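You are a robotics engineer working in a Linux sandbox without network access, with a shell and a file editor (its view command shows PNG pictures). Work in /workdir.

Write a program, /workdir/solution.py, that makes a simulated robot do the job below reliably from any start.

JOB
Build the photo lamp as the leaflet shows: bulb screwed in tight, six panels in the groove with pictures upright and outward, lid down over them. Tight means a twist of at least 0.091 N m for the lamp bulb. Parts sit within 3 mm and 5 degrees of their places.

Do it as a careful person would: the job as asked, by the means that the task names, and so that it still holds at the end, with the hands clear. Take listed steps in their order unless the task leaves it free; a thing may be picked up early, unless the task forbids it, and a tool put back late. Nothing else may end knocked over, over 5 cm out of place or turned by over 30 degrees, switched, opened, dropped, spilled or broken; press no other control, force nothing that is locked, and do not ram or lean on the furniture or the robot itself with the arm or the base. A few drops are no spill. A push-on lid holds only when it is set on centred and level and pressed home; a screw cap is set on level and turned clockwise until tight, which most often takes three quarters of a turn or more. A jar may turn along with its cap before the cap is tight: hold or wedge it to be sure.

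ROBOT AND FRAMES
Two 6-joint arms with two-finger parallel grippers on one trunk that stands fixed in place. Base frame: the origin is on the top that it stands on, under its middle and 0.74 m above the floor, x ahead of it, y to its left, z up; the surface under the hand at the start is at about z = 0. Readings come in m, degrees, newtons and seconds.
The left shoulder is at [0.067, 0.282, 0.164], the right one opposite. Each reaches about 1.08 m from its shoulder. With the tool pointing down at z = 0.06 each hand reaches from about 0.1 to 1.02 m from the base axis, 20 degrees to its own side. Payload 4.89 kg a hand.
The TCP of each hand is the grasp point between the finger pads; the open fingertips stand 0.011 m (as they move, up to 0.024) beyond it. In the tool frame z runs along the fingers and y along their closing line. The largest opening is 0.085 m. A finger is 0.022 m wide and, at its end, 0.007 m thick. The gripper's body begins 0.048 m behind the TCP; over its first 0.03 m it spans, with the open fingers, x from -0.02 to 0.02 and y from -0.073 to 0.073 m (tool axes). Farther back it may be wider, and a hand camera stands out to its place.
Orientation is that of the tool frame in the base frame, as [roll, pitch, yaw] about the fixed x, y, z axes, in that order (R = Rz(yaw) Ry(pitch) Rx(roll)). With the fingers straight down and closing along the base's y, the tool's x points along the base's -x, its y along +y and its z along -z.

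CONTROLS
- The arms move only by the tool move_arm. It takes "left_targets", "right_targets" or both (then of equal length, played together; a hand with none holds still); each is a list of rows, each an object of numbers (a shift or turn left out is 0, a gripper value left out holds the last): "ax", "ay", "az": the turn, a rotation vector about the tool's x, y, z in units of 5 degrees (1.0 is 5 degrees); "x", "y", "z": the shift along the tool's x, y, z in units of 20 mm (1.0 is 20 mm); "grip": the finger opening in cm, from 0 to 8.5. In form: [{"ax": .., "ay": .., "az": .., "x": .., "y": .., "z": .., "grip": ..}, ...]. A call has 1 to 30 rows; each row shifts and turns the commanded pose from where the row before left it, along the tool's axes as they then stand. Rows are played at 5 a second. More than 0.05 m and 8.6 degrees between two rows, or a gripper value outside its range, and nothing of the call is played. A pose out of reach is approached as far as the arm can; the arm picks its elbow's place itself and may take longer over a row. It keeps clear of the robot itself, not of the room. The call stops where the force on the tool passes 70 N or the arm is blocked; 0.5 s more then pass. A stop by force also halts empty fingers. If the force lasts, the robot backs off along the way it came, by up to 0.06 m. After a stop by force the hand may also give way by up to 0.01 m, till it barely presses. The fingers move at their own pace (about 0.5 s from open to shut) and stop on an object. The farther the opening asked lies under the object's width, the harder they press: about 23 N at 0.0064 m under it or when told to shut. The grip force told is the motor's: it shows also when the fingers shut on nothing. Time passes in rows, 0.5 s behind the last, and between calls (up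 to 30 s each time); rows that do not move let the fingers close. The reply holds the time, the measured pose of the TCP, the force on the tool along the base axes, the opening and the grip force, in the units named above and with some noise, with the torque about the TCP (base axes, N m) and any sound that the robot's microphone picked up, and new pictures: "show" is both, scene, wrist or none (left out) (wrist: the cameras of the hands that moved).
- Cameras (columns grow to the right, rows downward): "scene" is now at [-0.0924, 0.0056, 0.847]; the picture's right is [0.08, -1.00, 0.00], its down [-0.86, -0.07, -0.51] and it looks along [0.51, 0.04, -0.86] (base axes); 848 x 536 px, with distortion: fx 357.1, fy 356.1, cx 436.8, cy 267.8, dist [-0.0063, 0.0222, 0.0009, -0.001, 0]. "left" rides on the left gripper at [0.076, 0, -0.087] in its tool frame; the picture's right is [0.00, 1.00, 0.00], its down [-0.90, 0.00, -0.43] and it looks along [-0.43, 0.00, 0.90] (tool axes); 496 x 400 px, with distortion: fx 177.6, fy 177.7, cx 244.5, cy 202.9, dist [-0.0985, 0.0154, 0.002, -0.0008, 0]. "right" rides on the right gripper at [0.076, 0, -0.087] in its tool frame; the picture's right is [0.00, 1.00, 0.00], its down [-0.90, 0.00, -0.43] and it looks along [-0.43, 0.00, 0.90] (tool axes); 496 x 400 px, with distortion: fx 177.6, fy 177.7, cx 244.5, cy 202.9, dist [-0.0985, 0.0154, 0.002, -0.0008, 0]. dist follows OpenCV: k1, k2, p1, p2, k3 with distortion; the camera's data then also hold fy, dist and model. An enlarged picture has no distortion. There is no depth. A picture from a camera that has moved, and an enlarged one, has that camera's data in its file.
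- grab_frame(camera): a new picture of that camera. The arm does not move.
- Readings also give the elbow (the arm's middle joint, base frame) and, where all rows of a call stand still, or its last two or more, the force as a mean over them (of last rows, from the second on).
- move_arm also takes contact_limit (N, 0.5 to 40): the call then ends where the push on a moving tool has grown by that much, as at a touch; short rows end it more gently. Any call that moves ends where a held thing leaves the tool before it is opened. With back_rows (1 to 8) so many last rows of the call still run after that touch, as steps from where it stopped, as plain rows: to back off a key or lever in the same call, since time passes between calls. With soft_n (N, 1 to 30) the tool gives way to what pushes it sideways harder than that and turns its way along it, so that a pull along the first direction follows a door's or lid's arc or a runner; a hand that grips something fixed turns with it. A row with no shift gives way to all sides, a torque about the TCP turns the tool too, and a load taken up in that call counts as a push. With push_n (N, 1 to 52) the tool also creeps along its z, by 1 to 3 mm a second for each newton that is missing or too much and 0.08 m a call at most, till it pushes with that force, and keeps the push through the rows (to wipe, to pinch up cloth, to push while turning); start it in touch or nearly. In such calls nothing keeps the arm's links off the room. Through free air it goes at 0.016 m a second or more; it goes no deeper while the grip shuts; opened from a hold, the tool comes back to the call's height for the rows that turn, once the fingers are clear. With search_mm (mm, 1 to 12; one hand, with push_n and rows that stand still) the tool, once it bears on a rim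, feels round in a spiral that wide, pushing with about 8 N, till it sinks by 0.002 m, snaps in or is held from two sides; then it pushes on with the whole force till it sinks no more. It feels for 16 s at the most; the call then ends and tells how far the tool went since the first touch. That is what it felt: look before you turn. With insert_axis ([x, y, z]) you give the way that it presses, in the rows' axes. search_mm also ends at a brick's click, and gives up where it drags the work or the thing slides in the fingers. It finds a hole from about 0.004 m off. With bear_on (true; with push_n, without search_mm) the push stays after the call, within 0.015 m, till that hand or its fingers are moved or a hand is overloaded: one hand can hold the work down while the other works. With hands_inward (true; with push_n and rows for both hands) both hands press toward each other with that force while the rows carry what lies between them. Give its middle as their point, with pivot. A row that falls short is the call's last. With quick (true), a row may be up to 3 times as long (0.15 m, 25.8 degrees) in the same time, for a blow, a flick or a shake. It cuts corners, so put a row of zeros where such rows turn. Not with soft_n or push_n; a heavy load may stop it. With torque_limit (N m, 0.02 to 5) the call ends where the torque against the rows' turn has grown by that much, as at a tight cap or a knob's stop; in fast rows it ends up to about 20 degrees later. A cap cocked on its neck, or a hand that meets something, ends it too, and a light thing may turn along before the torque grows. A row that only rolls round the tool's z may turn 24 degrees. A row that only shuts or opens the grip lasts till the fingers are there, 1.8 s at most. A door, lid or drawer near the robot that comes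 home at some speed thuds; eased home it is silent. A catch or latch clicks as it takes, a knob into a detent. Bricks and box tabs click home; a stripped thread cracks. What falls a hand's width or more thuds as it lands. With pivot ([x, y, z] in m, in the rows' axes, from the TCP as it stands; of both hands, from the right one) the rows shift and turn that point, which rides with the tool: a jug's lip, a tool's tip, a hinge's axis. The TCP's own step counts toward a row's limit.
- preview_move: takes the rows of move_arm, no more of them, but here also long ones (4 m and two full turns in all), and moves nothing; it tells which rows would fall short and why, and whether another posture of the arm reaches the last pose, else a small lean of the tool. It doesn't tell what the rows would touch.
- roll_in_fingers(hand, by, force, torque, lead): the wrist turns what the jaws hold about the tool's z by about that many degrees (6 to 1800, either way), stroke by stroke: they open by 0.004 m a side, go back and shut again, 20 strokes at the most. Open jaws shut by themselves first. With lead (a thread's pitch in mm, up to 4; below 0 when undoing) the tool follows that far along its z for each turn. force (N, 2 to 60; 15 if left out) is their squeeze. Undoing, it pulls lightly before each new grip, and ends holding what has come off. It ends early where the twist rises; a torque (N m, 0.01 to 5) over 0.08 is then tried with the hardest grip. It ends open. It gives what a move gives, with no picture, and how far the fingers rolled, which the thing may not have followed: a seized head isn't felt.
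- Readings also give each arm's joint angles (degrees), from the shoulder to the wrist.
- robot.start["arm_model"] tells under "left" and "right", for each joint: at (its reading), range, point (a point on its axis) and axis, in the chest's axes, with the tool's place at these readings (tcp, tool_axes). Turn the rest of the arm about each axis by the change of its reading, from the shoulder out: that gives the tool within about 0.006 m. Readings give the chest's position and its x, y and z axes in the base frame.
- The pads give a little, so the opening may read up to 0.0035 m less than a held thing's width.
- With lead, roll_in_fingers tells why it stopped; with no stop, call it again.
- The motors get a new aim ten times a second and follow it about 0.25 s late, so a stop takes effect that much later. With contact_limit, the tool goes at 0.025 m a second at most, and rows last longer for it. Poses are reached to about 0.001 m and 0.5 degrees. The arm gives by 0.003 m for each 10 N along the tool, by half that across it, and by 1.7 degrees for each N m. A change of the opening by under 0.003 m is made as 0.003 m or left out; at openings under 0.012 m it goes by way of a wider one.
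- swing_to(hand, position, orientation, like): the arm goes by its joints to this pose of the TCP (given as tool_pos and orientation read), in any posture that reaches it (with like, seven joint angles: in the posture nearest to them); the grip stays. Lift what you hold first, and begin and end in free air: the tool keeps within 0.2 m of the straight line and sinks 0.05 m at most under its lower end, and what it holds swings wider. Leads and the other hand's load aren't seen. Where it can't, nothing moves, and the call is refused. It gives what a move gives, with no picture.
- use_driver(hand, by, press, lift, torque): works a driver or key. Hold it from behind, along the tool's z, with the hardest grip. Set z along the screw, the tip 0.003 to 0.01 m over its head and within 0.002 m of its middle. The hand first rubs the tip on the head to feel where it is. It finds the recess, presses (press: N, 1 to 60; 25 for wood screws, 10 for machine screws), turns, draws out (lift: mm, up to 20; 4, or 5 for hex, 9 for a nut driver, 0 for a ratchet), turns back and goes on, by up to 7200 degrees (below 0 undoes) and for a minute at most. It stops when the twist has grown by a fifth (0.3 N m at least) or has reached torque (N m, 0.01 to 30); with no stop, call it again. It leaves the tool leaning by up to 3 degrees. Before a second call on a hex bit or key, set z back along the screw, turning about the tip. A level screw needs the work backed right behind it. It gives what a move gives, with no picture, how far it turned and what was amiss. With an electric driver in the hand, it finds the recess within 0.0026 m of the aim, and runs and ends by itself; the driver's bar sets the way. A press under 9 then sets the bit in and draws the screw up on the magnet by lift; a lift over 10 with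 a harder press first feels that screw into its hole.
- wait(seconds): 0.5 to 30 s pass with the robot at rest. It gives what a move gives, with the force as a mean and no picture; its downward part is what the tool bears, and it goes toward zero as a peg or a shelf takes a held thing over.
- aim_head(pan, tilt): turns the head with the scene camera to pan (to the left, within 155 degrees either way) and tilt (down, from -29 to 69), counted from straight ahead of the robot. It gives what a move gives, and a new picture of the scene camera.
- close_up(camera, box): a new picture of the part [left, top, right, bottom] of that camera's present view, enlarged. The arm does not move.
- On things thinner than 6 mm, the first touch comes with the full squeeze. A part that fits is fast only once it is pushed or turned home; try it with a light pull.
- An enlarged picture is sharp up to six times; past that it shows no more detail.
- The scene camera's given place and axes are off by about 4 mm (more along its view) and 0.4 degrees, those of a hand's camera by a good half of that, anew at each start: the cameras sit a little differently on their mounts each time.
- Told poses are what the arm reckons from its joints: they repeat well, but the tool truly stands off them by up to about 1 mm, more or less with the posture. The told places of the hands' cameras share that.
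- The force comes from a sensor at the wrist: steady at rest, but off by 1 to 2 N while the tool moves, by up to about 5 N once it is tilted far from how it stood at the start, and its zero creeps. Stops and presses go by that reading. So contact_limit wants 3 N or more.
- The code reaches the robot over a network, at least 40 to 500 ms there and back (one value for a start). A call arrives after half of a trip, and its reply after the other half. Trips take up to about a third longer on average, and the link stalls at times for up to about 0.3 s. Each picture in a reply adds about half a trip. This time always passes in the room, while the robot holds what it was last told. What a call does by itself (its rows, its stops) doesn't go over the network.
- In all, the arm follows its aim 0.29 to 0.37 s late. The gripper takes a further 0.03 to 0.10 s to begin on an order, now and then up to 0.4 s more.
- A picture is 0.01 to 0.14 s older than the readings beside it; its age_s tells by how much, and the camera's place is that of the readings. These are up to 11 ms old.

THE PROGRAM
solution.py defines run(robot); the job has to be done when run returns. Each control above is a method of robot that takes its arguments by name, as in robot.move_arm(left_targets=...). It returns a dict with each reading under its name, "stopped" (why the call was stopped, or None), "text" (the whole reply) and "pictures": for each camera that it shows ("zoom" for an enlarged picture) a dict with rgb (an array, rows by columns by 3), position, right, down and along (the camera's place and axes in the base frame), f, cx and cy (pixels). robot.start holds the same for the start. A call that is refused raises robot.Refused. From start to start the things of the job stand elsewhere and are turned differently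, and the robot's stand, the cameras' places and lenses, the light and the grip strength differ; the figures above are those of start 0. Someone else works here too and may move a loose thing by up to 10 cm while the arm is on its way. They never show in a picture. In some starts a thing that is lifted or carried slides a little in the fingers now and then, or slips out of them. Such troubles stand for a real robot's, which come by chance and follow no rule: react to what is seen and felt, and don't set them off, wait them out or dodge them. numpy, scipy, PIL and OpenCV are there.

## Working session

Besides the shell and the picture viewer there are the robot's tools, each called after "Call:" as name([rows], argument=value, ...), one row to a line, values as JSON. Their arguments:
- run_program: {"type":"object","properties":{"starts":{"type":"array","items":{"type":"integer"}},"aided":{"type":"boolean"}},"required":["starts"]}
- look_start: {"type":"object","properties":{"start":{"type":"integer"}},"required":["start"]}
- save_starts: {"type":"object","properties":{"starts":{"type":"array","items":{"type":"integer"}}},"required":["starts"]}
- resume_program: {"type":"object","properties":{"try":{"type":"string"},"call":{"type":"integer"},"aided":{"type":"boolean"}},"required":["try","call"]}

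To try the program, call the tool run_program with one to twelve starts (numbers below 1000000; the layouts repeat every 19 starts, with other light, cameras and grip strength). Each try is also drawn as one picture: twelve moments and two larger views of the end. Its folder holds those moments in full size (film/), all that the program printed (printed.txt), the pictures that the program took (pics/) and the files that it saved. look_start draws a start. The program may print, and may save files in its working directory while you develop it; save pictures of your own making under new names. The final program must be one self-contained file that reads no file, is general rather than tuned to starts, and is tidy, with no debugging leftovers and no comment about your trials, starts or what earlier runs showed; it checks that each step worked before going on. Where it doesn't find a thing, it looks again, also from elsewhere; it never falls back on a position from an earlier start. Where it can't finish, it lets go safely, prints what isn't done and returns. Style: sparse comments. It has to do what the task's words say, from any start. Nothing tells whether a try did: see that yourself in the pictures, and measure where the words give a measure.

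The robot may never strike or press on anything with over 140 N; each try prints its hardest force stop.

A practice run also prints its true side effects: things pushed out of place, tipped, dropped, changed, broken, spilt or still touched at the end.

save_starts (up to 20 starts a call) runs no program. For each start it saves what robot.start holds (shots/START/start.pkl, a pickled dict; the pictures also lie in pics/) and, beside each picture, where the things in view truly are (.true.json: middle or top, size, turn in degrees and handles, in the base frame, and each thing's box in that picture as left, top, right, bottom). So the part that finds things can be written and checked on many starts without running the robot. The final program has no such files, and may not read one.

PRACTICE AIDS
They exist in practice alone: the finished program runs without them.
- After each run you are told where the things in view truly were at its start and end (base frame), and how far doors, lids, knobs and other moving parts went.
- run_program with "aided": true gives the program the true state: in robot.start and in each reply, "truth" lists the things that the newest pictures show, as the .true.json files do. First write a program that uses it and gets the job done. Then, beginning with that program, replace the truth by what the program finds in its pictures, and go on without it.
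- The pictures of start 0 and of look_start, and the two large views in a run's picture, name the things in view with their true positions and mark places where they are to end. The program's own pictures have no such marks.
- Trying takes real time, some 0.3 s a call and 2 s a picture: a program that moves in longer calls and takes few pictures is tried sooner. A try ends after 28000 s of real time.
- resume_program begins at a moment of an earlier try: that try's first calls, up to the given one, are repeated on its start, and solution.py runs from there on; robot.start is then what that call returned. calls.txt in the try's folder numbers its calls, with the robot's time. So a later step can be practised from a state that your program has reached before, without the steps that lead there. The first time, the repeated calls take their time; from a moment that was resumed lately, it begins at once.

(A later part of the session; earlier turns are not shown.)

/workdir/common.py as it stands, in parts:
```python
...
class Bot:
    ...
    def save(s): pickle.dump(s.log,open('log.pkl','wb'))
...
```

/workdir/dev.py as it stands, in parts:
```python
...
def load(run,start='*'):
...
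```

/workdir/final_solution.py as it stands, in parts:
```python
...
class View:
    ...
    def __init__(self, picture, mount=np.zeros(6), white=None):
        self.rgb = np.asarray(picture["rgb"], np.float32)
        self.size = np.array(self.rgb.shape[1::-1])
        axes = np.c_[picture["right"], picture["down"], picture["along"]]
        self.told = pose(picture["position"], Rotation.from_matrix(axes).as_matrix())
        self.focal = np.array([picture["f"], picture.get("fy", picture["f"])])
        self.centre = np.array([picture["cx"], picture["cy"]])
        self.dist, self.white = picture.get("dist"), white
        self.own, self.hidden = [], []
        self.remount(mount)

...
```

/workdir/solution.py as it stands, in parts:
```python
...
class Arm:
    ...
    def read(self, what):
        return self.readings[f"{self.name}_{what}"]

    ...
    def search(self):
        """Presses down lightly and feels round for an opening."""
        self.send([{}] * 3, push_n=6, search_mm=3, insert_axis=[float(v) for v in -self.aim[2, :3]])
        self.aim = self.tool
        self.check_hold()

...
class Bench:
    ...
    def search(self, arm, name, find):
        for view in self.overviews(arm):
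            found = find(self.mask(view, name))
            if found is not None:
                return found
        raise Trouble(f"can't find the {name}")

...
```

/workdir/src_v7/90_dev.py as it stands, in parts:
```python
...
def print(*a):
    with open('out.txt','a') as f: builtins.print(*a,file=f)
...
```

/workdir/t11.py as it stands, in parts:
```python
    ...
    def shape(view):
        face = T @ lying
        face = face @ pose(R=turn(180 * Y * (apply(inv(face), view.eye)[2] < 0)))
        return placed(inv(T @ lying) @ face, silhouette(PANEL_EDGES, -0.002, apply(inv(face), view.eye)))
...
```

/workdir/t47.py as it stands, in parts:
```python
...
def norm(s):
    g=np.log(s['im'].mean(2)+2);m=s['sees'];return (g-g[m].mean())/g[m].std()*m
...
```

Call:
run_program(starts=[153,154,155,156,157,158,159,160,161,162,163,164])

```text
start 153: the program ran to its end; ended at 792 s after 396 calls; force stops 0; side effects: none; picture: runs/052_start153/film.png
truly, at the start (base frame, m): photo lamp base middle [0.271, -0.186, 0.02], turned 146.0 degrees; photo panel middle [0.189, 0.077, 0.054], turned -92.0 degrees; photo panel middle [0.242, 0.075, 0.054], turned -92.0 degrees; photo panel middle [0.299, 0.073, 0.054], turned -92.0 degrees; photo panel middle [0.186, -0.023, 0.054], turned -92.0 degrees; photo panel middle [0.238, -0.025, 0.054], turned -92.0 degrees; photo panel middle [0.295, -0.027, 0.054], turned -92.0 degrees; photo lamp lid middle [0.229, -0.521, 0.026], turned -73.0 degrees; photo lamp leaflet middle [0.495, -0.088, 0.133], turned -92.0 degrees; panel board middle [0.24, 0.025, 0.012], turned -92.0 degrees; lid board middle [0.222, -0.423, 0.012], turned -92.0 degrees
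truly, at the end (base frame, m): photo lamp base middle [0.275, -0.183, 0.02], turned 147.0 degrees; photo panel middle [0.245, -0.23, 0.057], turned -33.0 degrees; photo panel middle [0.301, -0.233, 0.057], turned 27.0 degrees; photo panel middle [0.331, -0.186, 0.057], turned 87.0 degrees; photo panel middle [0.219, -0.181, 0.057], turned -93.0 degrees; photo panel middle [0.248, -0.133, 0.057], turned -153.0 degrees; photo panel middle [0.305, -0.135, 0.057], turned 147.0 degrees; photo lamp lid middle [0.275, -0.182, 0.111], turned -93.0 degrees; photo lamp leaflet middle [0.495, -0.088, 0.133], turned -92.0 degrees
The lamp is built.

start 154: the program ran to its end; ended at 639 s after 346 calls; force stops 0; side effects: none; picture: runs/052_start154/film.png
truly, at the start (base frame, m): photo lamp base middle [0.29, -0.136, 0.02], turned 83.0 degrees; photo panel middle [0.174, 0.134, 0.054], turned -88.0 degrees; photo panel middle [0.226, 0.136, 0.054], turned -88.0 degrees; photo panel middle [0.283, 0.139, 0.054], turned -88.0 degrees; photo panel middle [0.178, 0.034, 0.054], turned -88.0 degrees; photo panel middle [0.23, 0.037, 0.054], turned -88.0 degrees; photo panel middle [0.288, 0.039, 0.054], turned -88.0 degrees; photo lamp lid middle [0.232, -0.482, 0.026], turned 81.0 degrees; photo lamp leaflet middle [0.526, -0.219, 0.133], turned -93.0 degrees; lid board middle [0.225, -0.392, 0.012], turned -100.0 degrees; folded cleaning cloth middle [0.89, 0.26, 0.13], turned 180.0 degrees; panel board middle [0.228, 0.087, 0.012], turned -88.0 degrees
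truly, at the end (base frame, m): photo lamp base middle [0.292, -0.134, 0.02], turned 83.0 degrees; photo panel middle [0.236, -0.127, 0.057], turned -97.0 degrees; photo panel middle [0.258, -0.179, 0.057], turned -37.0 degrees; photo panel middle [0.314, -0.186, 0.057], turned 23.0 degrees; photo panel middle [0.271, -0.083, 0.057], turned -157.0 degrees; photo panel middle [0.325, -0.089, 0.057], turned 143.0 degrees; photo panel middle [0.348, -0.141, 0.057], turned 83.0 degrees; photo lamp lid middle [0.292, -0.135, 0.111], turned 84.0 degrees; photo lamp leaflet middle [0.526, -0.219, 0.133], turned -93.0 degrees
The lamp is built.

start 155: the program ran to its end; ended at 1010 s after 452 calls; force stops 0; side effects: none; picture: runs/052_start155/film.png
truly, at the start (base frame, m): photo lamp base middle [0.299, -0.077, 0.02], turned -79.0 degrees; photo panel middle [0.217, 0.176, 0.054], turned -87.0 degrees; photo panel middle [0.27, 0.18, 0.054], turned -87.0 degrees; photo panel middle [0.327, 0.183, 0.054], turned -87.0 degrees; photo panel middle [0.223, 0.076, 0.054], turned -87.0 degrees; photo panel middle [0.276, 0.08, 0.054], turned -87.0 degrees; photo panel middle [0.333, 0.083, 0.054], turned -87.0 degrees; photo lamp lid middle [0.322, -0.426, 0.026], turned 25.0 degrees; lamp bulb middle [0.34, -0.248, 0.022], turned -125.0 degrees; photo lamp leaflet middle [0.559, -0.203, 0.133], turned -90.0 degrees; panel board middle [0.273, 0.13, 0.012], turned -87.0 degrees; lid board middle [0.3, -0.325, 0.012], turned -93.0 degrees; folded cleaning cloth middle [0.94, 0.31, 0.13], turned 180.0 degrees
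truly, at the end (base frame, m): photo lamp base middle [0.3, -0.078, 0.02], turned -81.0 degrees; photo panel middle [0.356, -0.069, 0.057], turned 99.0 degrees; photo panel middle [0.32, -0.025, 0.057], turned 159.0 degrees; photo panel middle [0.266, -0.034, 0.057], turned -141.0 degrees; photo panel middle [0.335, -0.122, 0.057], turned 39.0 degrees; photo panel middle [0.28, -0.13, 0.057], turned -21.0 degrees; photo panel middle [0.245, -0.087, 0.057], turned -81.0 degrees; photo lamp lid middle [0.301, -0.077, 0.111], turned 39.0 degrees; lamp bulb middle [0.3, -0.078, 0.06], turned 122.0 degrees; photo lamp leaflet middle [0.559, -0.203, 0.133], turned -90.0 degrees
The lamp is built.

start 156: the program ran to its end; ended at 716 s after 363 calls; force stops 0; side effects: none; picture: runs/052_start156/film.png
truly, at the start (base frame, m): photo lamp base middle [0.282, -0.043, 0.02], turned 9.0 degrees; photo panel middle [0.225, 0.204, 0.054], turned -93.0 degrees; photo panel middle [0.278, 0.201, 0.054], turned -93.0 degrees; photo panel middle [0.335, 0.198, 0.054], turned -93.0 degrees; photo panel middle [0.22, 0.104, 0.054], turned -93.0 degrees; photo panel middle [0.273, 0.101, 0.054], turned -93.0 degrees; photo panel middle [0.33, 0.099, 0.054], turned -93.0 degrees; photo lamp lid middle [0.333, -0.374, 0.025], turned 34.0 degrees; lamp bulb middle [0.29, -0.232, 0.022], turned 12.0 degrees; photo lamp leaflet middle [0.554, -0.107, 0.133], turned -93.0 degrees; folded cleaning cloth middle [0.94, 0.36, 0.13], turned 180.0 degrees; lid board middle [0.293, -0.279, 0.012], turned -87.0 degrees
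truly, at the end (base frame, m): photo lamp base middle [0.279, -0.04, 0.02], turned 8.0 degrees; photo panel middle [0.271, 0.015, 0.057], turned -172.0 degrees; photo panel middle [0.227, -0.019, 0.057], turned -112.0 degrees; photo panel middle [0.235, -0.075, 0.057], turned -52.0 degrees; photo panel middle [0.323, -0.005, 0.057], turned 128.0 degrees; photo panel middle [0.331, -0.061, 0.057], turned 68.0 degrees; photo panel middle [0.287, -0.095, 0.057], turned 8.0 degrees; photo lamp lid middle [0.28, -0.04, 0.111], turned 68.0 degrees; photo lamp leaflet middle [0.554, -0.107, 0.133], turned -93.0 degrees
The lamp is built.

start 157: the program ran to its end; ended at 888 s after 407 calls; force stops 0; side effects: none; picture: runs/052_start157/film.png
truly, at the start (base frame, m): photo lamp base middle [0.284, -0.032, 0.02], turned -21.0 degrees; photo panel middle [0.187, 0.225, 0.054], turned -90.0 degrees; photo panel middle [0.24, 0.225, 0.054], turned -90.0 degrees; photo panel middle [0.297, 0.225, 0.054], turned -90.0 degrees; photo panel middle [0.187, 0.125, 0.054], turned -90.0 degrees; photo panel middle [0.24, 0.125, 0.054], turned -90.0 degrees; photo panel middle [0.297, 0.125, 0.054], turned -90.0 degrees; photo lamp lid middle [0.283, -0.308, 0.026], turned -21.0 degrees; lamp bulb middle [0.222, -0.172, 0.022], turned -7.0 degrees; photo lamp leaflet middle [0.508, -0.052, 0.133], turned -87.0 degrees; folded cleaning cloth middle [0.89, 0.36, 0.13], turned 180.0 degrees; lid board middle [0.24, -0.27, 0.012], turned -90.0 degrees
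truly, at the end (base frame, m): photo lamp base middle [0.283, -0.031, 0.02], turned -20.0 degrees; photo panel middle [0.302, 0.021, 0.057], turned 160.0 degrees; photo panel middle [0.247, 0.011, 0.057], turned -140.0 degrees; photo panel middle [0.228, -0.041, 0.057], turned -80.0 degrees; photo panel middle [0.339, -0.021, 0.057], turned 100.0 degrees; photo panel middle [0.32, -0.074, 0.057], turned 40.0 degrees; photo panel middle [0.265, -0.084, 0.057], turned -20.0 degrees; photo lamp lid middle [0.284, -0.032, 0.111], turned -20.0 degrees; photo lamp leaflet middle [0.508, -0.052, 0.133], turned -87.0 degrees
The lamp is built.

start 158: the program ran to its end; ended at 857 s after 461 calls; force stops 0; side effects: none; picture: runs/052_start158/film.png
truly, at the start (base frame, m): photo lamp base middle [0.29, -0.003, 0.02], turned -88.0 degrees; photo panel middle [0.242, 0.25, 0.054], turned -88.0 degrees; photo panel middle [0.295, 0.252, 0.054], turned -88.0 degrees; photo panel middle [0.352, 0.253, 0.054], turned -88.0 degrees; photo panel middle [0.246, 0.15, 0.054], turned -88.0 degrees; photo panel middle [0.298, 0.152, 0.054], turned -88.0 degrees; photo panel middle [0.356, 0.153, 0.054], turned -88.0 degrees; photo lamp lid middle [0.243, -0.309, 0.024], turned -123.0 degrees; lamp bulb middle [0.285, -0.189, 0.022], turned -112.0 degrees; photo lamp leaflet middle [0.578, -0.022, 0.133], turned -96.0 degrees; folded cleaning cloth middle [0.94, 0.41, 0.13], turned 180.0 degrees; lid board middle [0.314, -0.233, 0.012], turned -96.0 degrees
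truly, at the end (base frame, m): photo lamp base middle [0.297, -0.007, 0.02], turned -89.0 degrees; photo panel middle [0.353, -0.006, 0.057], turned 91.0 degrees; photo panel middle [0.323, 0.043, 0.057], turned 151.0 degrees; photo panel middle [0.267, 0.041, 0.057], turned -149.0 degrees; photo panel middle [0.327, -0.054, 0.057], turned 31.0 degrees; photo panel middle [0.27, -0.055, 0.057], turned -29.0 degrees; photo panel middle [0.241, -0.009, 0.057], turned -89.0 degrees; photo lamp lid middle [0.297, -0.006, 0.111], turned -148.0 degrees
Trouble with the lid: the right arm fell short of its aim
The lamp is built.

start 159: the program ran to its end; ended at 759 s after 358 calls; force stops 0; side effects: none; picture: runs/052_start159/film.png
truly, at the start (base frame, m): photo lamp base middle [0.302, -0.086, 0.02], turned -134.0 degrees; photo panel middle [0.234, 0.18, 0.054], turned -87.0 degrees; photo panel middle [0.287, 0.183, 0.054], turned -87.0 degrees; photo panel middle [0.344, 0.186, 0.054], turned -87.0 degrees; photo panel middle [0.24, 0.08, 0.054], turned -87.0 degrees; photo panel middle [0.293, 0.083, 0.054], turned -87.0 degrees; photo panel middle [0.35, 0.086, 0.054], turned -87.0 degrees; photo lamp lid middle [0.324, -0.369, 0.026], turned 85.0 degrees; lamp bulb middle [0.342, -0.225, 0.022], turned 140.0 degrees; photo lamp leaflet middle [0.539, -0.033, 0.133], turned -88.0 degrees; folded cleaning cloth middle [0.94, 0.31, 0.13], turned 180.0 degrees; lid board middle [0.284, -0.314, 0.012], turned -99.0 degrees
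truly, at the end (base frame, m): photo lamp base middle [0.3, -0.083, 0.02], turned -133.0 degrees; photo panel middle [0.341, -0.122, 0.057], turned 47.0 degrees; photo panel middle [0.312, -0.028, 0.057], turned 167.0 degrees; photo panel middle [0.288, -0.138, 0.057], turned -13.0 degrees; photo panel middle [0.247, -0.1, 0.057], turned -73.0 degrees; photo panel middle [0.259, -0.045, 0.057], turned -133.0 degrees; photo lamp lid middle [0.301, -0.084, 0.111], turned 107.0 degrees; photo lamp leaflet middle [0.539, -0.033, 0.133], turned -88.0 degrees
The lamp is built.

start 160: the program ran to its end; ended at 1179 s after 486 calls; force stops 0; side effects: none; picture: runs/052_start160/film.png
truly, at the start (base frame, m): photo lamp base middle [0.339, -0.134, 0.02], turned -7.0 degrees; photo panel middle [0.217, 0.112, 0.054], turned -80.0 degrees; photo panel middle [0.269, 0.121, 0.054], turned -80.0 degrees; photo panel middle [0.326, 0.131, 0.054], turned -80.0 degrees; photo panel middle [0.235, 0.014, 0.054], turned -80.0 degrees; photo panel middle [0.287, 0.023, 0.054], turned -80.0 degrees; photo panel middle [0.343, 0.033, 0.054], turned -80.0 degrees; photo lamp lid middle [0.298, -0.474, 0.026], turned -52.0 degrees; lamp bulb middle [0.278, -0.333, 0.022], turned -129.0 degrees; photo lamp leaflet middle [0.571, -0.18, 0.133], turned -97.0 degrees; lid board middle [0.308, -0.407, 0.012], turned -70.0 degrees; folded cleaning cloth middle [0.94, 0.26, 0.13], turned 180.0 degrees; panel board middle [0.278, 0.072, 0.012], turned -80.0 degrees
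truly, at the end (base frame, m): photo lamp base middle [0.341, -0.13, 0.02], turned -10.0 degrees; photo panel middle [0.351, -0.075, 0.057], turned 170.0 degrees; photo panel middle [0.298, -0.095, 0.057], turned -130.0 degrees; photo panel middle [0.289, -0.15, 0.057], turned -70.0 degrees; photo panel middle [0.394, -0.112, 0.057], turned 110.0 degrees; photo panel middle [0.384, -0.167, 0.057], turned 50.0 degrees; photo panel middle [0.331, -0.186, 0.057], turned -10.0 degrees; photo lamp lid middle [0.342, -0.131, 0.111], turned -71.0 degrees; photo lamp leaflet middle [0.571, -0.18, 0.133], turned -97.0 degrees
Trouble with panel 1 of 6: the panel slipped out of the fingers
The lamp is built.

start 161: the program ran to its end; ended at 840 s after 395 calls; force stops 0; side effects: none; picture: runs/052_start161/film.png
truly, at the start (base frame, m): photo lamp base middle [0.269, -0.092, 0.02], turned 41.0 degrees; photo panel middle [0.227, 0.183, 0.054], turned -87.0 degrees; photo panel middle [0.28, 0.186, 0.054], turned -87.0 degrees; photo panel middle [0.337, 0.189, 0.054], turned -87.0 degrees; photo panel middle [0.233, 0.083, 0.054], turned -87.0 degrees; photo panel middle [0.286, 0.086, 0.054], turned -87.0 degrees; photo panel middle [0.343, 0.09, 0.054], turned -87.0 degrees; photo lamp lid middle [0.243, -0.397, 0.026], turned 151.0 degrees; lamp bulb middle [0.328, -0.255, 0.022], turned -88.0 degrees; photo lamp leaflet middle [0.56, -0.178, 0.133], turned -86.0 degrees; lid board middle [0.286, -0.334, 0.012], turned -89.0 degrees; panel board middle [0.283, 0.136, 0.012], turned -87.0 degrees
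truly, at the end (base frame, m): photo lamp base middle [0.269, -0.093, 0.02], turned 42.0 degrees; photo panel middle [0.232, -0.051, 0.057], turned -138.0 degrees; photo panel middle [0.215, -0.105, 0.057], turned -78.0 degrees; photo panel middle [0.252, -0.146, 0.057], turned -18.0 degrees; photo panel middle [0.286, -0.04, 0.057], turned 162.0 degrees; photo panel middle [0.324, -0.081, 0.057], turned 102.0 degrees; photo panel middle [0.307, -0.134, 0.057], turned 42.0 degrees; photo lamp lid middle [0.269, -0.093, 0.111], turned 163.0 degrees; lamp bulb middle [0.269, -0.093, 0.06], turned 99.0 degrees; photo lamp leaflet middle [0.56, -0.178, 0.133], turned -86.0 degrees
The lamp is built.

start 162: the program ran to its end; ended at 615 s after 340 calls; force stops 0; side effects: none; picture: runs/052_start162/film.png
truly, at the start (base frame, m): photo lamp base middle [0.253, -0.086, 0.02], turned 94.0 degrees; photo panel middle [0.192, 0.168, 0.054], turned -94.0 degrees; photo panel middle [0.245, 0.165, 0.054], turned -94.0 degrees; photo panel middle [0.302, 0.161, 0.054], turned -94.0 degrees; photo panel middle [0.185, 0.068, 0.054], turned -94.0 degrees; photo panel middle [0.238, 0.065, 0.054], turned -94.0 degrees; photo panel middle [0.295, 0.061, 0.054], turned -94.0 degrees; photo lamp lid middle [0.254, -0.414, 0.026], turned 17.0 degrees; lamp bulb middle [0.26, -0.219, 0.022], turned -38.0 degrees; photo lamp leaflet middle [0.506, 0.011, 0.133], turned -89.0 degrees; folded cleaning cloth middle [0.89, 0.31, 0.13], turned 180.0 degrees; panel board middle [0.241, 0.115, 0.012], turned -94.0 degrees; lid board middle [0.246, -0.314, 0.012], turned -89.0 degrees
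truly, at the end (base frame, m): photo lamp base middle [0.253, -0.088, 0.02], turned 92.0 degrees; photo panel middle [0.197, -0.091, 0.057], turned -88.0 degrees; photo panel middle [0.227, -0.138, 0.057], turned -28.0 degrees; photo panel middle [0.283, -0.136, 0.057], turned 32.0 degrees; photo panel middle [0.224, -0.041, 0.057], turned -148.0 degrees; photo panel middle [0.309, -0.086, 0.057], turned 92.0 degrees; photo lamp lid middle [0.254, -0.089, 0.111], turned 32.0 degrees; lamp bulb middle [0.253, -0.088, 0.06], turned 109.0 degrees
The lamp is built.

start 163: the program ran to its end; ended at 801 s after 382 calls; force stops 0; side effects: none; picture: runs/052_start163/film.png
truly, at the start (base frame, m): photo lamp base middle [0.325, -0.096, 0.02], turned 172.0 degrees; photo panel middle [0.238, 0.16, 0.054], turned -86.0 degrees; photo panel middle [0.291, 0.164, 0.054], turned -86.0 degrees; photo panel middle [0.348, 0.168, 0.054], turned -86.0 degrees; photo panel middle [0.246, 0.06, 0.054], turned -86.0 degrees; photo panel middle [0.299, 0.064, 0.054], turned -86.0 degrees; photo panel middle [0.356, 0.068, 0.054], turned -86.0 degrees; photo lamp lid middle [0.254, -0.403, 0.026], turned -97.0 degrees; lamp bulb middle [0.332, -0.225, 0.022], turned -108.0 degrees; photo lamp leaflet middle [0.579, -0.135, 0.133], turned -101.0 degrees; lid board middle [0.281, -0.311, 0.012], turned -91.0 degrees; panel board middle [0.295, 0.114, 0.012], turned -86.0 degrees
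truly, at the end (base frame, m): photo lamp base middle [0.325, -0.092, 0.02], turned 172.0 degrees; photo panel middle [0.318, -0.147, 0.057], turned -8.0 degrees; photo panel middle [0.369, -0.127, 0.057], turned 52.0 degrees; photo panel middle [0.377, -0.07, 0.057], turned 112.0 degrees; photo panel middle [0.274, -0.113, 0.057], turned -68.0 degrees; photo panel middle [0.282, -0.056, 0.057], turned -128.0 degrees; photo panel middle [0.334, -0.036, 0.057], turned 171.0 degrees; photo lamp lid middle [0.325, -0.092, 0.111], turned -128.0 degrees; lamp bulb middle [0.325, -0.092, 0.06], turned 133.0 degrees; photo lamp leaflet middle [0.579, -0.135, 0.133], turned -101.0 degrees
The lamp is built.

start 164: the program ran to its end; ended at 678 s after 376 calls; force stops 0; side effects: none; picture: runs/052_start164/film.png
truly, at the start (base frame, m): photo lamp base middle [0.318, -0.009, 0.02], turned -17.0 degrees; photo panel middle [0.24, 0.277, 0.054], turned -94.0 degrees; photo panel middle [0.293, 0.273, 0.054], turned -94.0 degrees; photo panel middle [0.35, 0.269, 0.054], turned -94.0 degrees; photo panel middle [0.233, 0.177, 0.054], turned -94.0 degrees; photo panel middle [0.286, 0.173, 0.054], turned -94.0 degrees; photo panel middle [0.343, 0.169, 0.054], turned -94.0 degrees; photo lamp lid middle [0.345, -0.327, 0.024], turned 83.0 degrees; lamp bulb middle [0.297, -0.212, 0.022], turned -64.0 degrees; photo lamp leaflet middle [0.551, -0.058, 0.133], turned -91.0 degrees; folded cleaning cloth middle [0.94, 0.41, 0.13], turned 180.0 degrees; lid board middle [0.29, -0.22, 0.012], turned -90.0 degrees
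truly, at the end (base frame, m): photo lamp base middle [0.316, -0.008, 0.02], turned -17.0 degrees; photo panel middle [0.332, 0.046, 0.057], turned 163.0 degrees; photo panel middle [0.278, 0.034, 0.057], turned -138.0 degrees; photo panel middle [0.261, -0.021, 0.057], turned -77.0 degrees; photo panel middle [0.354, -0.049, 0.057], turned 43.0 degrees; photo panel middle [0.3, -0.062, 0.057], turned -17.0 degrees; photo lamp lid middle [0.316, -0.008, 0.111], turned 103.0 degrees; photo lamp leaflet middle [0.551, -0.058, 0.133], turned -91.0 degrees
The lamp is built.
```

```bash
cd /workdir && for s in 159 160 162 164; do ls runs/052_start$s/pics | grep png | tail -14 | tr '\n' ' '; echo; done; cat src/66_leans.py | head -60; sed -n 100,159p src/70_lid.py
```

```text
286_zoom.png 297_zoom.png 309_right.png 312_zoom.png 349_zoom.png 371_zoom.png 375_zoom.png 378_zoom.png 381_zoom.png 387_zoom.png 390_zoom.png 401_zoom.png 404_zoom.png 407_zoom.png 
451_zoom.png 480_zoom.png 491_zoom.png 494_zoom.png 497_zoom.png 500_zoom.png 506_zoom.png 509_zoom.png 520_zoom.png 523_zoom.png 527_zoom.png 537_zoom.png 540_zoom.png 544_zoom.png 
300_zoom.png 308_zoom.png 311_zoom.png 323_right.png 326_zoom.png 346_zoom.png 349_zoom.png 352_zoom.png 355_zoom.png 362_zoom.png 366_zoom.png 377_zoom.png 381_zoom.png 384_zoom.png 
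305_zoom.png 309_zoom.png 321_right.png 324_zoom.png 373_zoom.png 386_zoom.png 389_zoom.png 392_zoom.png 395_zoom.png 401_zoom.png 404_zoom.png 415_zoom.png 418_zoom.png 421_zoom.png 
# ---------------------------------------------------------------- panels that lean

def see_leans(bench, arm, swing=0):
    """Looks down into the lamp: how far the top of each panel lies outward of its place."""
    for _ in range(3):
        bench.go(arm, bench.stand(arm, bench.base[:3, 3], [-0.072, 0, -0.16], swing), PANEL_OPENING)
        view = bench.look(arm, base_hull(bench.base, 0.11))
        before = bench.base
        if bench.see_base(arm, view) and gap(before, bench.base)[0] < 0.006:
            view.hidden = []
            leans = np.array([panel_lean(view, groove(bench.base, face)) for face in range(6)])
            print("LEANS", arm.name, leans * 1000, bench.base[:2, 3])
            return leans
    raise Trouble("can't see into the lamp")


def right_panel(bench, arm, face, lean, past):
    """A panel tips over till a wall of the groove holds it. Tipped fully one way, its foot lies at the other wall;
    nudged from there just past upright, it rests on that wall."""
    def tool_for(y, z=0.041):
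        return groove(bench.base, face) @ pose([0, y, z]) @ G

    heights = [groove(bench.base, face) @ pose(z * Z) for z in (0.041, 0.071)]
    G = next((G for G in PANEL_GRASPS if bench.fits(arm, [T @ G for T in heights], 0.008)), None)
    if G is None:
        return
    bench.go(arm, tool_for(0, 0.071), PANEL_OPENING)
    arm.settle(tool_for(0, 0.055))
    side, play = np.sign(lean), (arm.width - PANEL[1]) / 2
    if not arm.feel(tool_for(0)):
        if abs(lean) < 0.004:
            arm.settle(tool_for(side * play))
            arm.settle(tool_for(side * (play + 0.0043)), 0.001)
        arm.settle(tool_for(-side * (play - 0.002)), 0.002)
        arm.settle(tool_for(-side * (play + past)), 0.0007)
        print("nudged", face, lean * 1000, ((inv(groove(bench.base, face)) @ arm.tool)[1, 3] + side * play) * 1000)
        arm.move(shifted(arm.aim, side * 0.003 * groove(bench.base, face)[:3, 1]), step=0.0003)
    arm.play(route(arm.aim, tool_for(0)) + route(tool_for(0), tool_for(0, 0.071)))


def right_the_panels(bench, arm):
    """Gives the leans that are left. A last look from the opposite side evens out the camera's errors."""
    leans = see_leans(bench, arm)
    for past, allowed in ((0.0008, 0.0016), (0.0012, 0.0018), (0.0016, 0.002), (0.001, 0.0022), (0.0018, 0.0024)):
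        if np.abs(leans).max() < allowed:
            break
        for face in np.argsort(leans):
            if abs(leans[face]) >= allowed:
                right_panel(bench, arm, face, leans[face], past)
        leans = see_leans(bench, arm)
    first = bench.base
    leans = (leans + see_leans(bench, arm, 180)) / 2
    bench.base = shifted(bench.base, (first - bench.base)[:3, 3] / 2)
    return leans


    return False


def check_lid(bench, arm):
    """Measures the lid against the base in the same pictures: it has to lie level and fully down. Gives its offset."""
    seat, views = same_way(bench.base @ pose((PANEL_TOP - LID_DEPTH) * Z), bench.lid, 60), []
    for swing in (0, 120, 120):
        with suppress(Blocked):
            bench.go(arm, bench.stand(arm, bench.base[:3, 3], [0.055, 0, -0.19], swing), 0.085)
            view = bench.look(arm, base_hull(bench.base, 0.13))
            view.hidden.append(lid_hull(bench.lid))
            B, fit = fit_base(view, bench.base, bench.filled)
            print("under lid", (B - bench.base)[:2, 3] * 1000, fit.share, fit.count)
            if fit.share > 0.5:
                view.told = bench.base @ inv(B) @ view.told
                view.remount(arm.mount)
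            view.hidden = []
            views.append(view)
    if not views:
        raise Blocked("can't look at the lid")
    bench.lid, fit = fit_lid(views, bench.lid, reaches=(10, 4, 2))
    off = (bench.lid - seat)[:3, 3]
    print("LID CHECK", off * 1000, turn_of((inv(seat) @ bench.lid)[:3, :3]), fit.share)
    if fit.share < 0.35 or abs(off[2]) > 0.0028 or gap(seat, bench.lid)[1] > 4:
        raise Trouble("the lid does not sit right")
    return off * [1, 1, 0]


def centre_lid(bench, arm):
    """The panels let the lid sway a little, so it is shifted by its knob till it stays over the base."""
    for allowed in (0.0012, 0.0015, 0.002, 0.0025, 0.0028):
        bench.lid, grasp = arm.thing, arm.tool
        arm.let_go(LID_OPENING)
        arm.move(backed(arm.aim, 0.05), step=0.01)
        off = check_lid(bench, arm)
        if np.linalg.norm(off) < allowed:
            return
        bench.go(arm, backed(grasp, 0.05), LID_OPENING)
        arm.settle(backed(grasp, 0.025))
        if arm.feel(grasp) and gap(arm.tool, grasp)[0] > 0.004:
            raise Trouble("something is in the way of the fingers at the lid")
        arm.close_on("lid", bench.lid, 2 * KNOB_R)
        arm.settle(shifted(grasp, -off), 0.0005)
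    raise Trouble("the lid does not stay centred")


def fit_the_lid(bench):
    arm = bench.carrier()
    if arm is None:
        locate_lid(bench)
        if bench.lid[2, 3] > PLATE_Z:
            arm = pick_lid(bench)
    leans = right_the_panels(bench, bench.other(arm) if arm else plan_lid(bench)[0])
    arm = arm or pick_lid(bench)
    if not seat_lid(bench, arm, leans):
        raise Trouble("the lid does not go down over the panels")
    centre_lid(bench, arm)
    bench.closed = True
```

View /workdir/runs/052_start160/film.png

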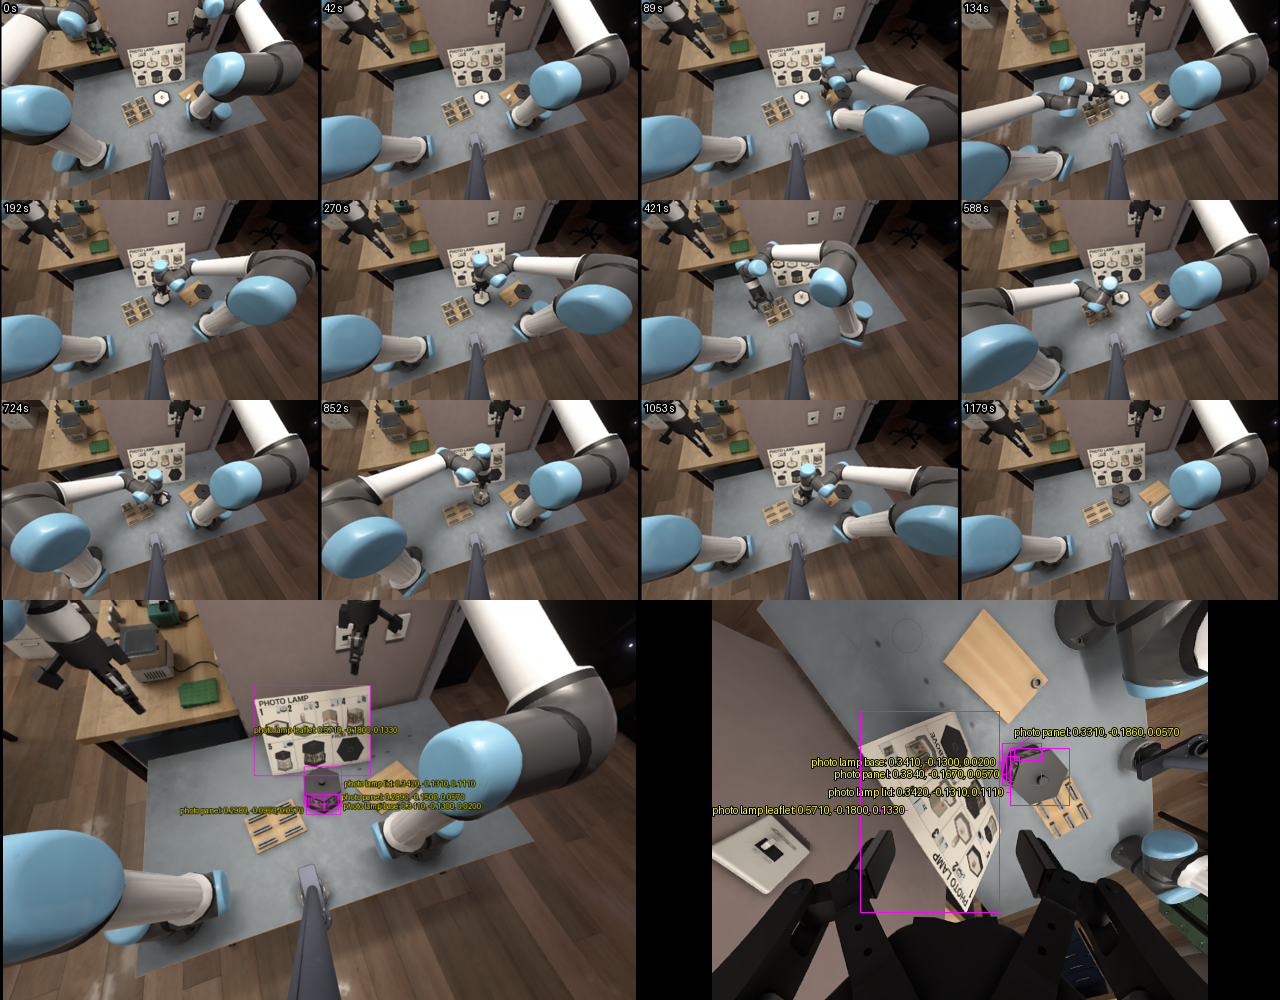

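```bash
cd /workdir && python - <<'P'
from PIL import Image, ImageDraw
import glob
rows=[]
for s in (160,159,162,164):
    fs=sorted(glob.glob(f'runs/052_start{s}/pics/*_zoom.png'))[-3:]
    rows.append([(s,Image.open(f).convert('RGB')) for f in fs])
W,H=496,400
M=Image.new('RGB',(3*W,4*H))
for r,row in enumerate(rows):
    for c,(s,im) in enumerate(row):
        im.thumbnail((W,H)); M.paste(im,(c*W,r*H)); ImageDraw.Draw(M).text((c*W+4,r*H+4),str(s),fill=(255,255,0))
M.save('check052.png')
P
```

```text
(no output)
```

View /workdir/check052.png

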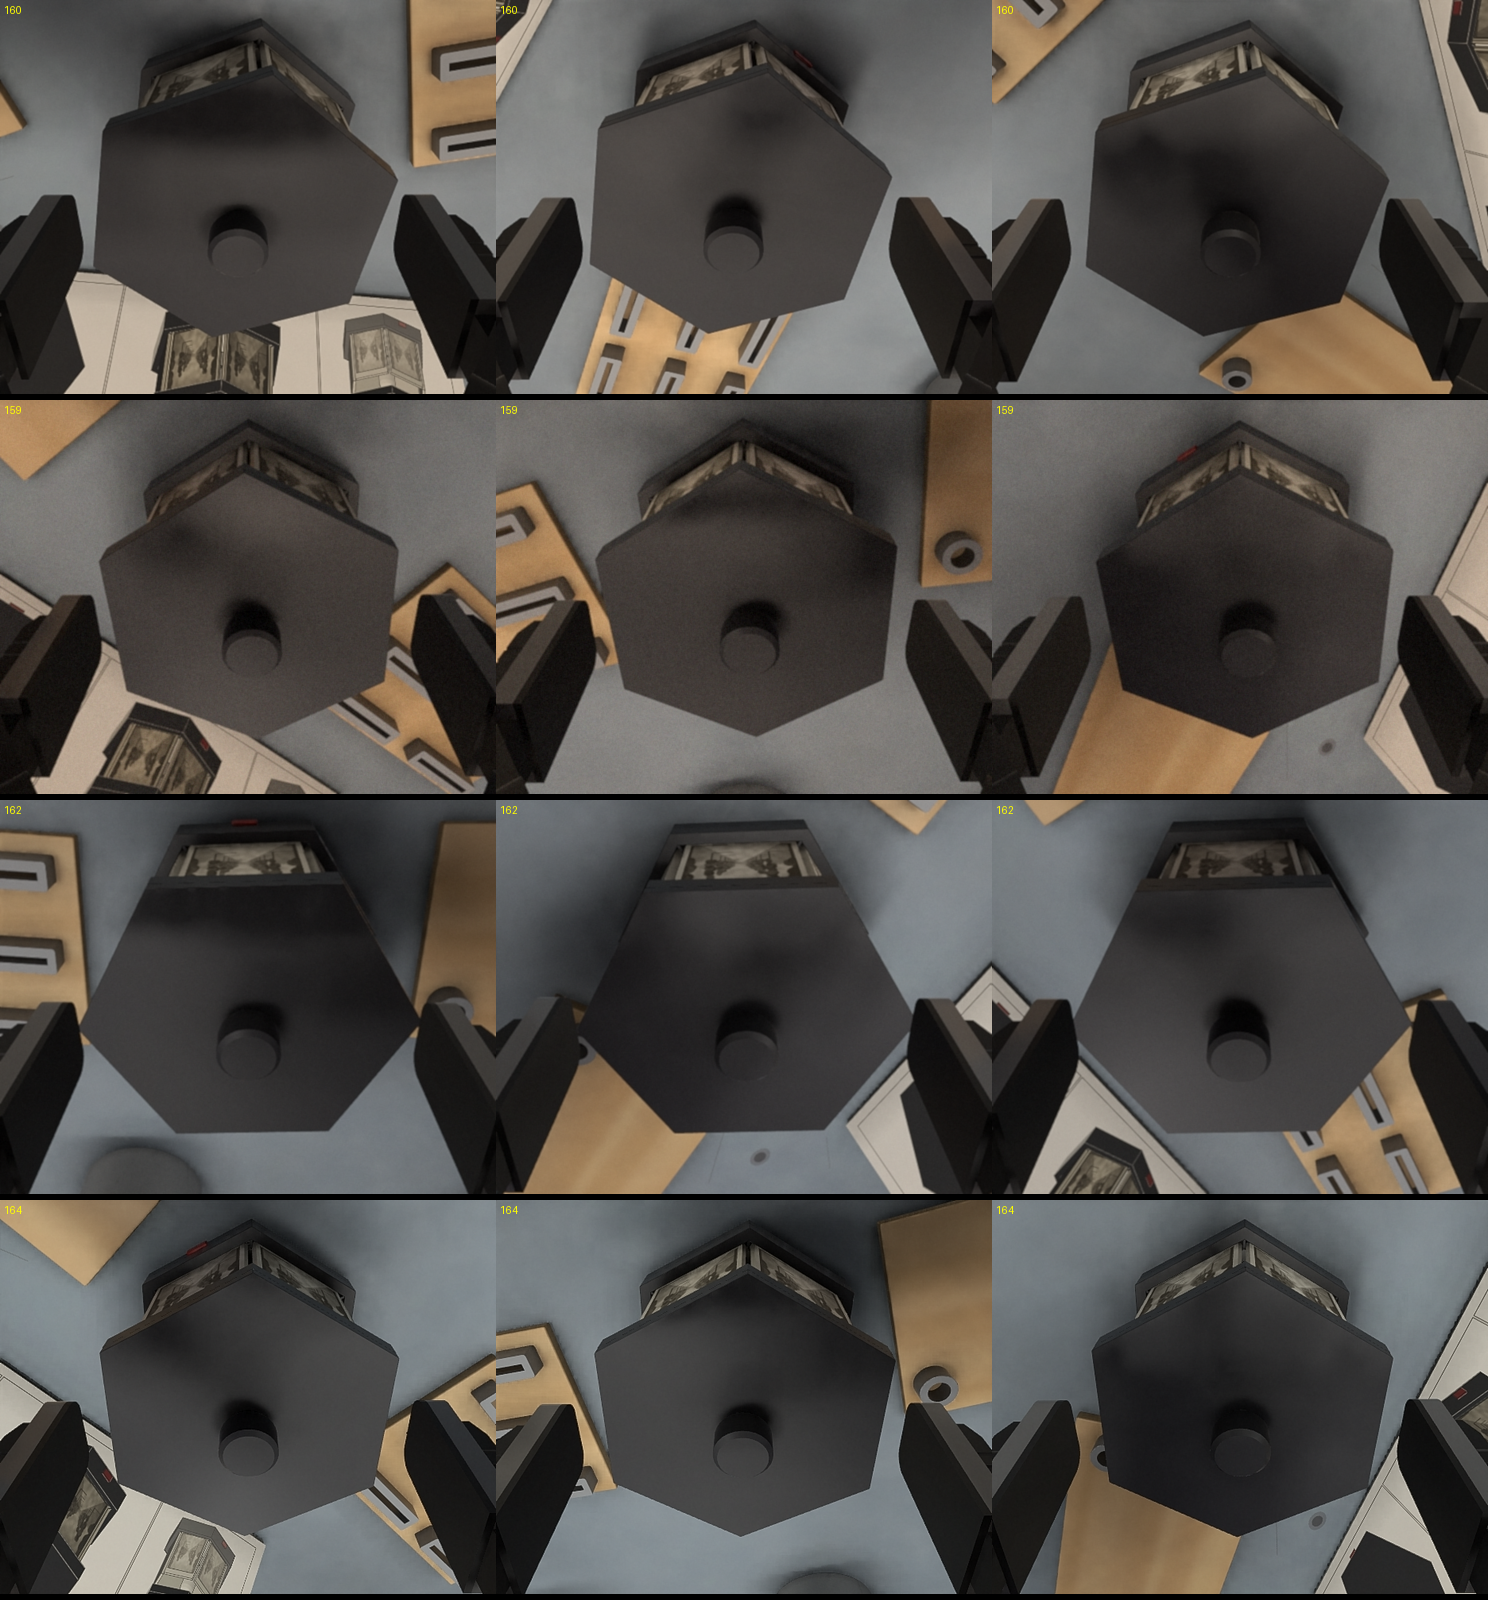

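```bash
cd /workdir && python - <<'P'
from PIL import Image
import glob,json,numpy as np,cv2
d='runs/052_start160/pics/'
fs=sorted(glob.glob(d+'*_zoom.png'))[-3:]
c=np.array([0.341,-0.130]);tiles=[]
for k in range(6):
    a=np.radians(-100+60*k);n=np.array([np.cos(a),np.sin(a),0]);t=np.array([-n[1],n[0],0])
    best=None
    for f in fs:
        j=json.load(open(f.replace('.png','.json')))
        j=j.get('camera',j) if isinstance(j.get('camera',None),dict) else j
        p=np.array(j['position']);mid=np.r_[c,0.057]+0.058*n
        s=(p-mid)@n/np.linalg.norm(p-mid)
        if best is None or s>best[0]: best=(s,f,j)
    s,f,j=best;p=np.array(j['position'])
    u,v=np.meshgrid(np.linspace(-.036,.036,216),np.linspace(.11,.005,315))
    P=np.r_[c,0]+0.058*n+u[...,None]*t+v[...,None]*np.array([0,0,1.])-p
    z=P@np.array(j['along']);x=j['f']*(P@np.array(j['right']))/z+j['cx'];y=j['f']*(P@np.array(j['down']))/z+j['cy']
    im=np.array(Image.open(f).convert('RGB'))
    tiles.append(np.clip(cv2.remap(im,x.astype('f4'),y.astype('f4'),cv2.INTER_CUBIC)*1.6,0,255).astype('u1'))
top=np.hstack(tiles)
fs=sorted(glob.glob('runs/052_start162/pics/*_zoom.png'))
low=[Image.open('runs/052_start162/pics/346_zoom.png').convert('RGB'),Image.open('runs/052_start162/pics/349_zoom.png').convert('RGB')]
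M=Image.new('RGB',(top.shape[1],315+420));M.paste(Image.fromarray(top),(0,0))
for i,im in enumerate(low): im.thumbnail((520,420));M.paste(im,(i*540,315))
M.save('check052b.png')
P
```

```text
(no output)
```

View /workdir/check052b.png

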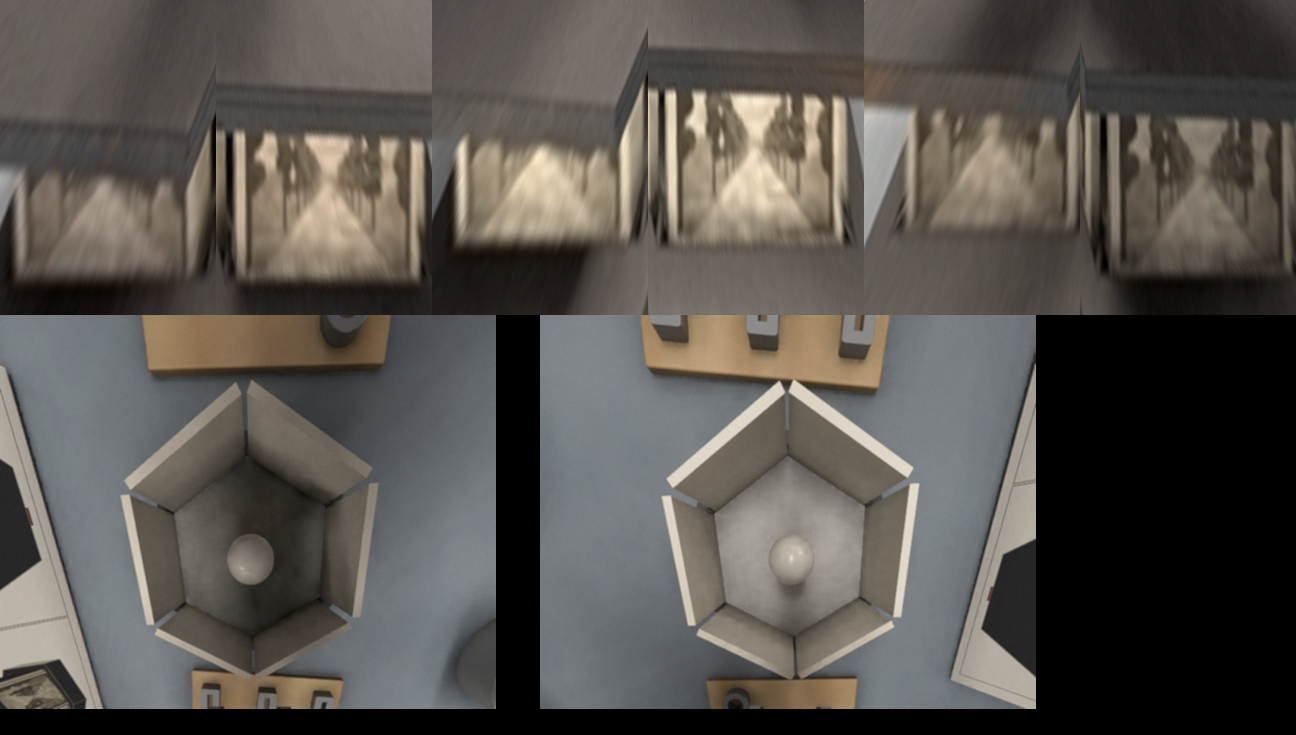

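```bash
cd /workdir && grep -n "def screw\|def tighten\|torque" solution.py; sed -n '/^def screw/,/^# ----.*the panels/p' solution.py | head -90; for s in $(seq 153 164); do echo "== $s"; grep -n "roll_in\|torque" runs/052_start$s/calls.txt | cut -c1-170 | tail -3; done
```

```text
1564:    arm.follow(helix(arm.aim, bench.base[:3, 3], arc), torque_limit=0.09)
1570:def tighten(arm):
1576:        twists.append(arm.read("ft_torque")[2])
1582:def screw_tight(bench):
1598:        idle = arm.read("ft_torque")[2]
1605:        stopped = arm.follow(helix(arm.aim, arm.aim[:3, 3], arc, 8.0 if turned + arc < 1000 else 3.0), torque_limit=0.07)
def screw_tight(bench):
    def bulb():
        return bench.base @ pose(max(ENTRY_Z - PITCH * bench.turned / 360, BULB_HOME) * Z)

    def tool_at(yaw):
        return downward(apply(bulb(), 0.051 * Z), yaw)

    arm = min((bench.left, bench.right), key=lambda arm: gap(arm.aim, bench.base)[0])
    for _ in range(40):
        yaw, arc = free_arc(bench, arm, tool_at)
        bench.go(arm, backed(tool_at(yaw), 0.05), 2 * BULB_R + SPARE)
        if not bench.see_base(arm) or gap(arm.aim, backed(tool_at(yaw), 0.05))[0] > 0.005:
            continue
        arm.settle(backed(tool_at(yaw), 0.03))
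        if arm.feel(tool_at(yaw), 6.0) and gap(arm.tool, tool_at(yaw))[0] > 0.004:
            raise Trouble("something is in the way of the fingers at the socket")
        idle = arm.read("ft_torque")[2]
        arm.grip(0.0)
        if arm.width < BULB_R:
            bench.turned = None
            raise Trouble("the bulb is not in its socket")
        turned = bench.turned
        arm.move(shifted(arm.aim, -0.003 * Z))
        stopped = arm.follow(helix(arm.aim, arm.aim[:3, 3], arc, 8.0 if turned + arc < 1000 else 3.0), torque_limit=0.07)
        firm = stopped and tighten(arm) - idle > TIGHT
        bench.turned = turned + (yaw - heading(-arm.aim[:3, 0]) + 20) % 360 - 20
        bench.tight = firm and bench.turned > 500
        if firm and not bench.tight:
            arm.play(helix(arm.aim, arm.aim[:3, 3], turned - bench.turned))
            bench.turned = turned
        arm.let_go(2 * BULB_R + SPARE)
        arm.move(backed(arm.aim, 0.055))
        if bench.tight:
            return
        if bench.turned > 2400:
            break
    raise Trouble("the bulb does not get tight")


def fit_the_bulb(bench):
    if bench.turned is None:
        arm = bench.carrier() or pick_bulb(bench)
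        while grasp_kind(arm) != "dome":
            arm = pass_bulb(bench, arm)
        show_held_bulb(bench, arm)
        start_thread(bench, arm)
    screw_tight(bench)


# ---------------------------------------------------------------- the panels
== 153
== 154
== 155
== 156
== 157
== 158
== 159
== 160
== 161
== 162
== 163
== 164
```

```bash
cd /workdir && cmp solution.py runs/052_start153/solution.py && echo identical; python - <<'P'
import ast,re
src=open('solution.py').read();t=ast.parse(src)
names=[n.name for n in ast.walk(t) if isinstance(n,(ast.FunctionDef,ast.ClassDef))]
names+=[x.id for n in t.body if isinstance(n,ast.Assign) for tg in n.targets for x in ast.walk(tg) if isinstance(x,ast.Name)]
names+=[(a.asname or a.name) for n in t.body if isinstance(n,(ast.Import,ast.ImportFrom)) for a in n.names]
print('unused:',[n for n in set(names) if len(re.findall(r'\b'+n+r'\b',src))<2])
for f in ast.walk(t):
    if isinstance(f,ast.FunctionDef):
        st={x.id for x in ast.walk(f) if isinstance(x,ast.Name) and isinstance(x.ctx,ast.Store)}|{a.arg for a in f.args.args}
        ld={x.id for x in ast.walk(f) if isinstance(x,ast.Name) and isinstance(x.ctx,ast.Load)}
        u=st-ld-{'_','self'}
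        if u: print(f.name,u)
print([l for l in src.split('\n') if re.search(r'\b(trial|debug|TODO|start \d|earlier run)\b',l,re.I)])
P
```

```text
identical
unused: []
[]
```

```bash
cd /workdir && grep -n "^TIGHT" solution.py; sed -n 1568,1580p solution.py; sed -n 95,100p runs/052_start153/calls.txt | cut -c1-160; for s in $(seq 153 164); do echo "$s: $(tr '\n' '|' < runs/052_start$s/printed.txt)"; done
```

```text
def tighten(arm):
    """Presses the base down through the bulb and turns on in small steps; gives the twist that lasted."""
    arm.move(shifted(arm.aim, -0.003 * Z))
    twists = [0.0] * 3
    for _ in range(24):
        arm.follow(route(arm.aim, arm.aim @ flat(0, 0, 2.5), swing=1.3))
        twists.append(arm.read("ft_torque")[2])
        if twists[-1] > 0.25 or min(twists[-3:]) > 0.155:
            break
    return np.mean(twists[-3:])

95 199.6 s move_arm
96 201.1 s move_arm
97 208.0 s move_arm
98 209.0 s move_arm
99 210.2 s wait
100 210.4 s close_up
153: The lamp is built.|
154: The lamp is built.|
155: The lamp is built.|
156: The lamp is built.|
157: The lamp is built.|
158: Trouble with the lid: the right arm fell short of its aim|The lamp is built.|
159: The lamp is built.|
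160: Trouble with panel 1 of 6: the panel slipped out of the fingers|The lamp is built.|
161: The lamp is built.|
162: The lamp is built.|
163: The lamp is built.|
164: The lamp is built.|
```

```bash
cd /workdir && grep -n "TIGHT" solution.py; grep -rn "TIGHT" src/*.py | head
```

```text
1430:ENTRY_Z, TIGHT = 0.0355, 0.13
1606:        firm = stopped and tighten(arm) - idle > TIGHT
src/50_bulb.py:19:ENTRY_Z, TIGHT = 0.0355, 0.13
src/50_bulb.py:202:        firm = stopped and tighten(arm) - idle > TIGHT
```

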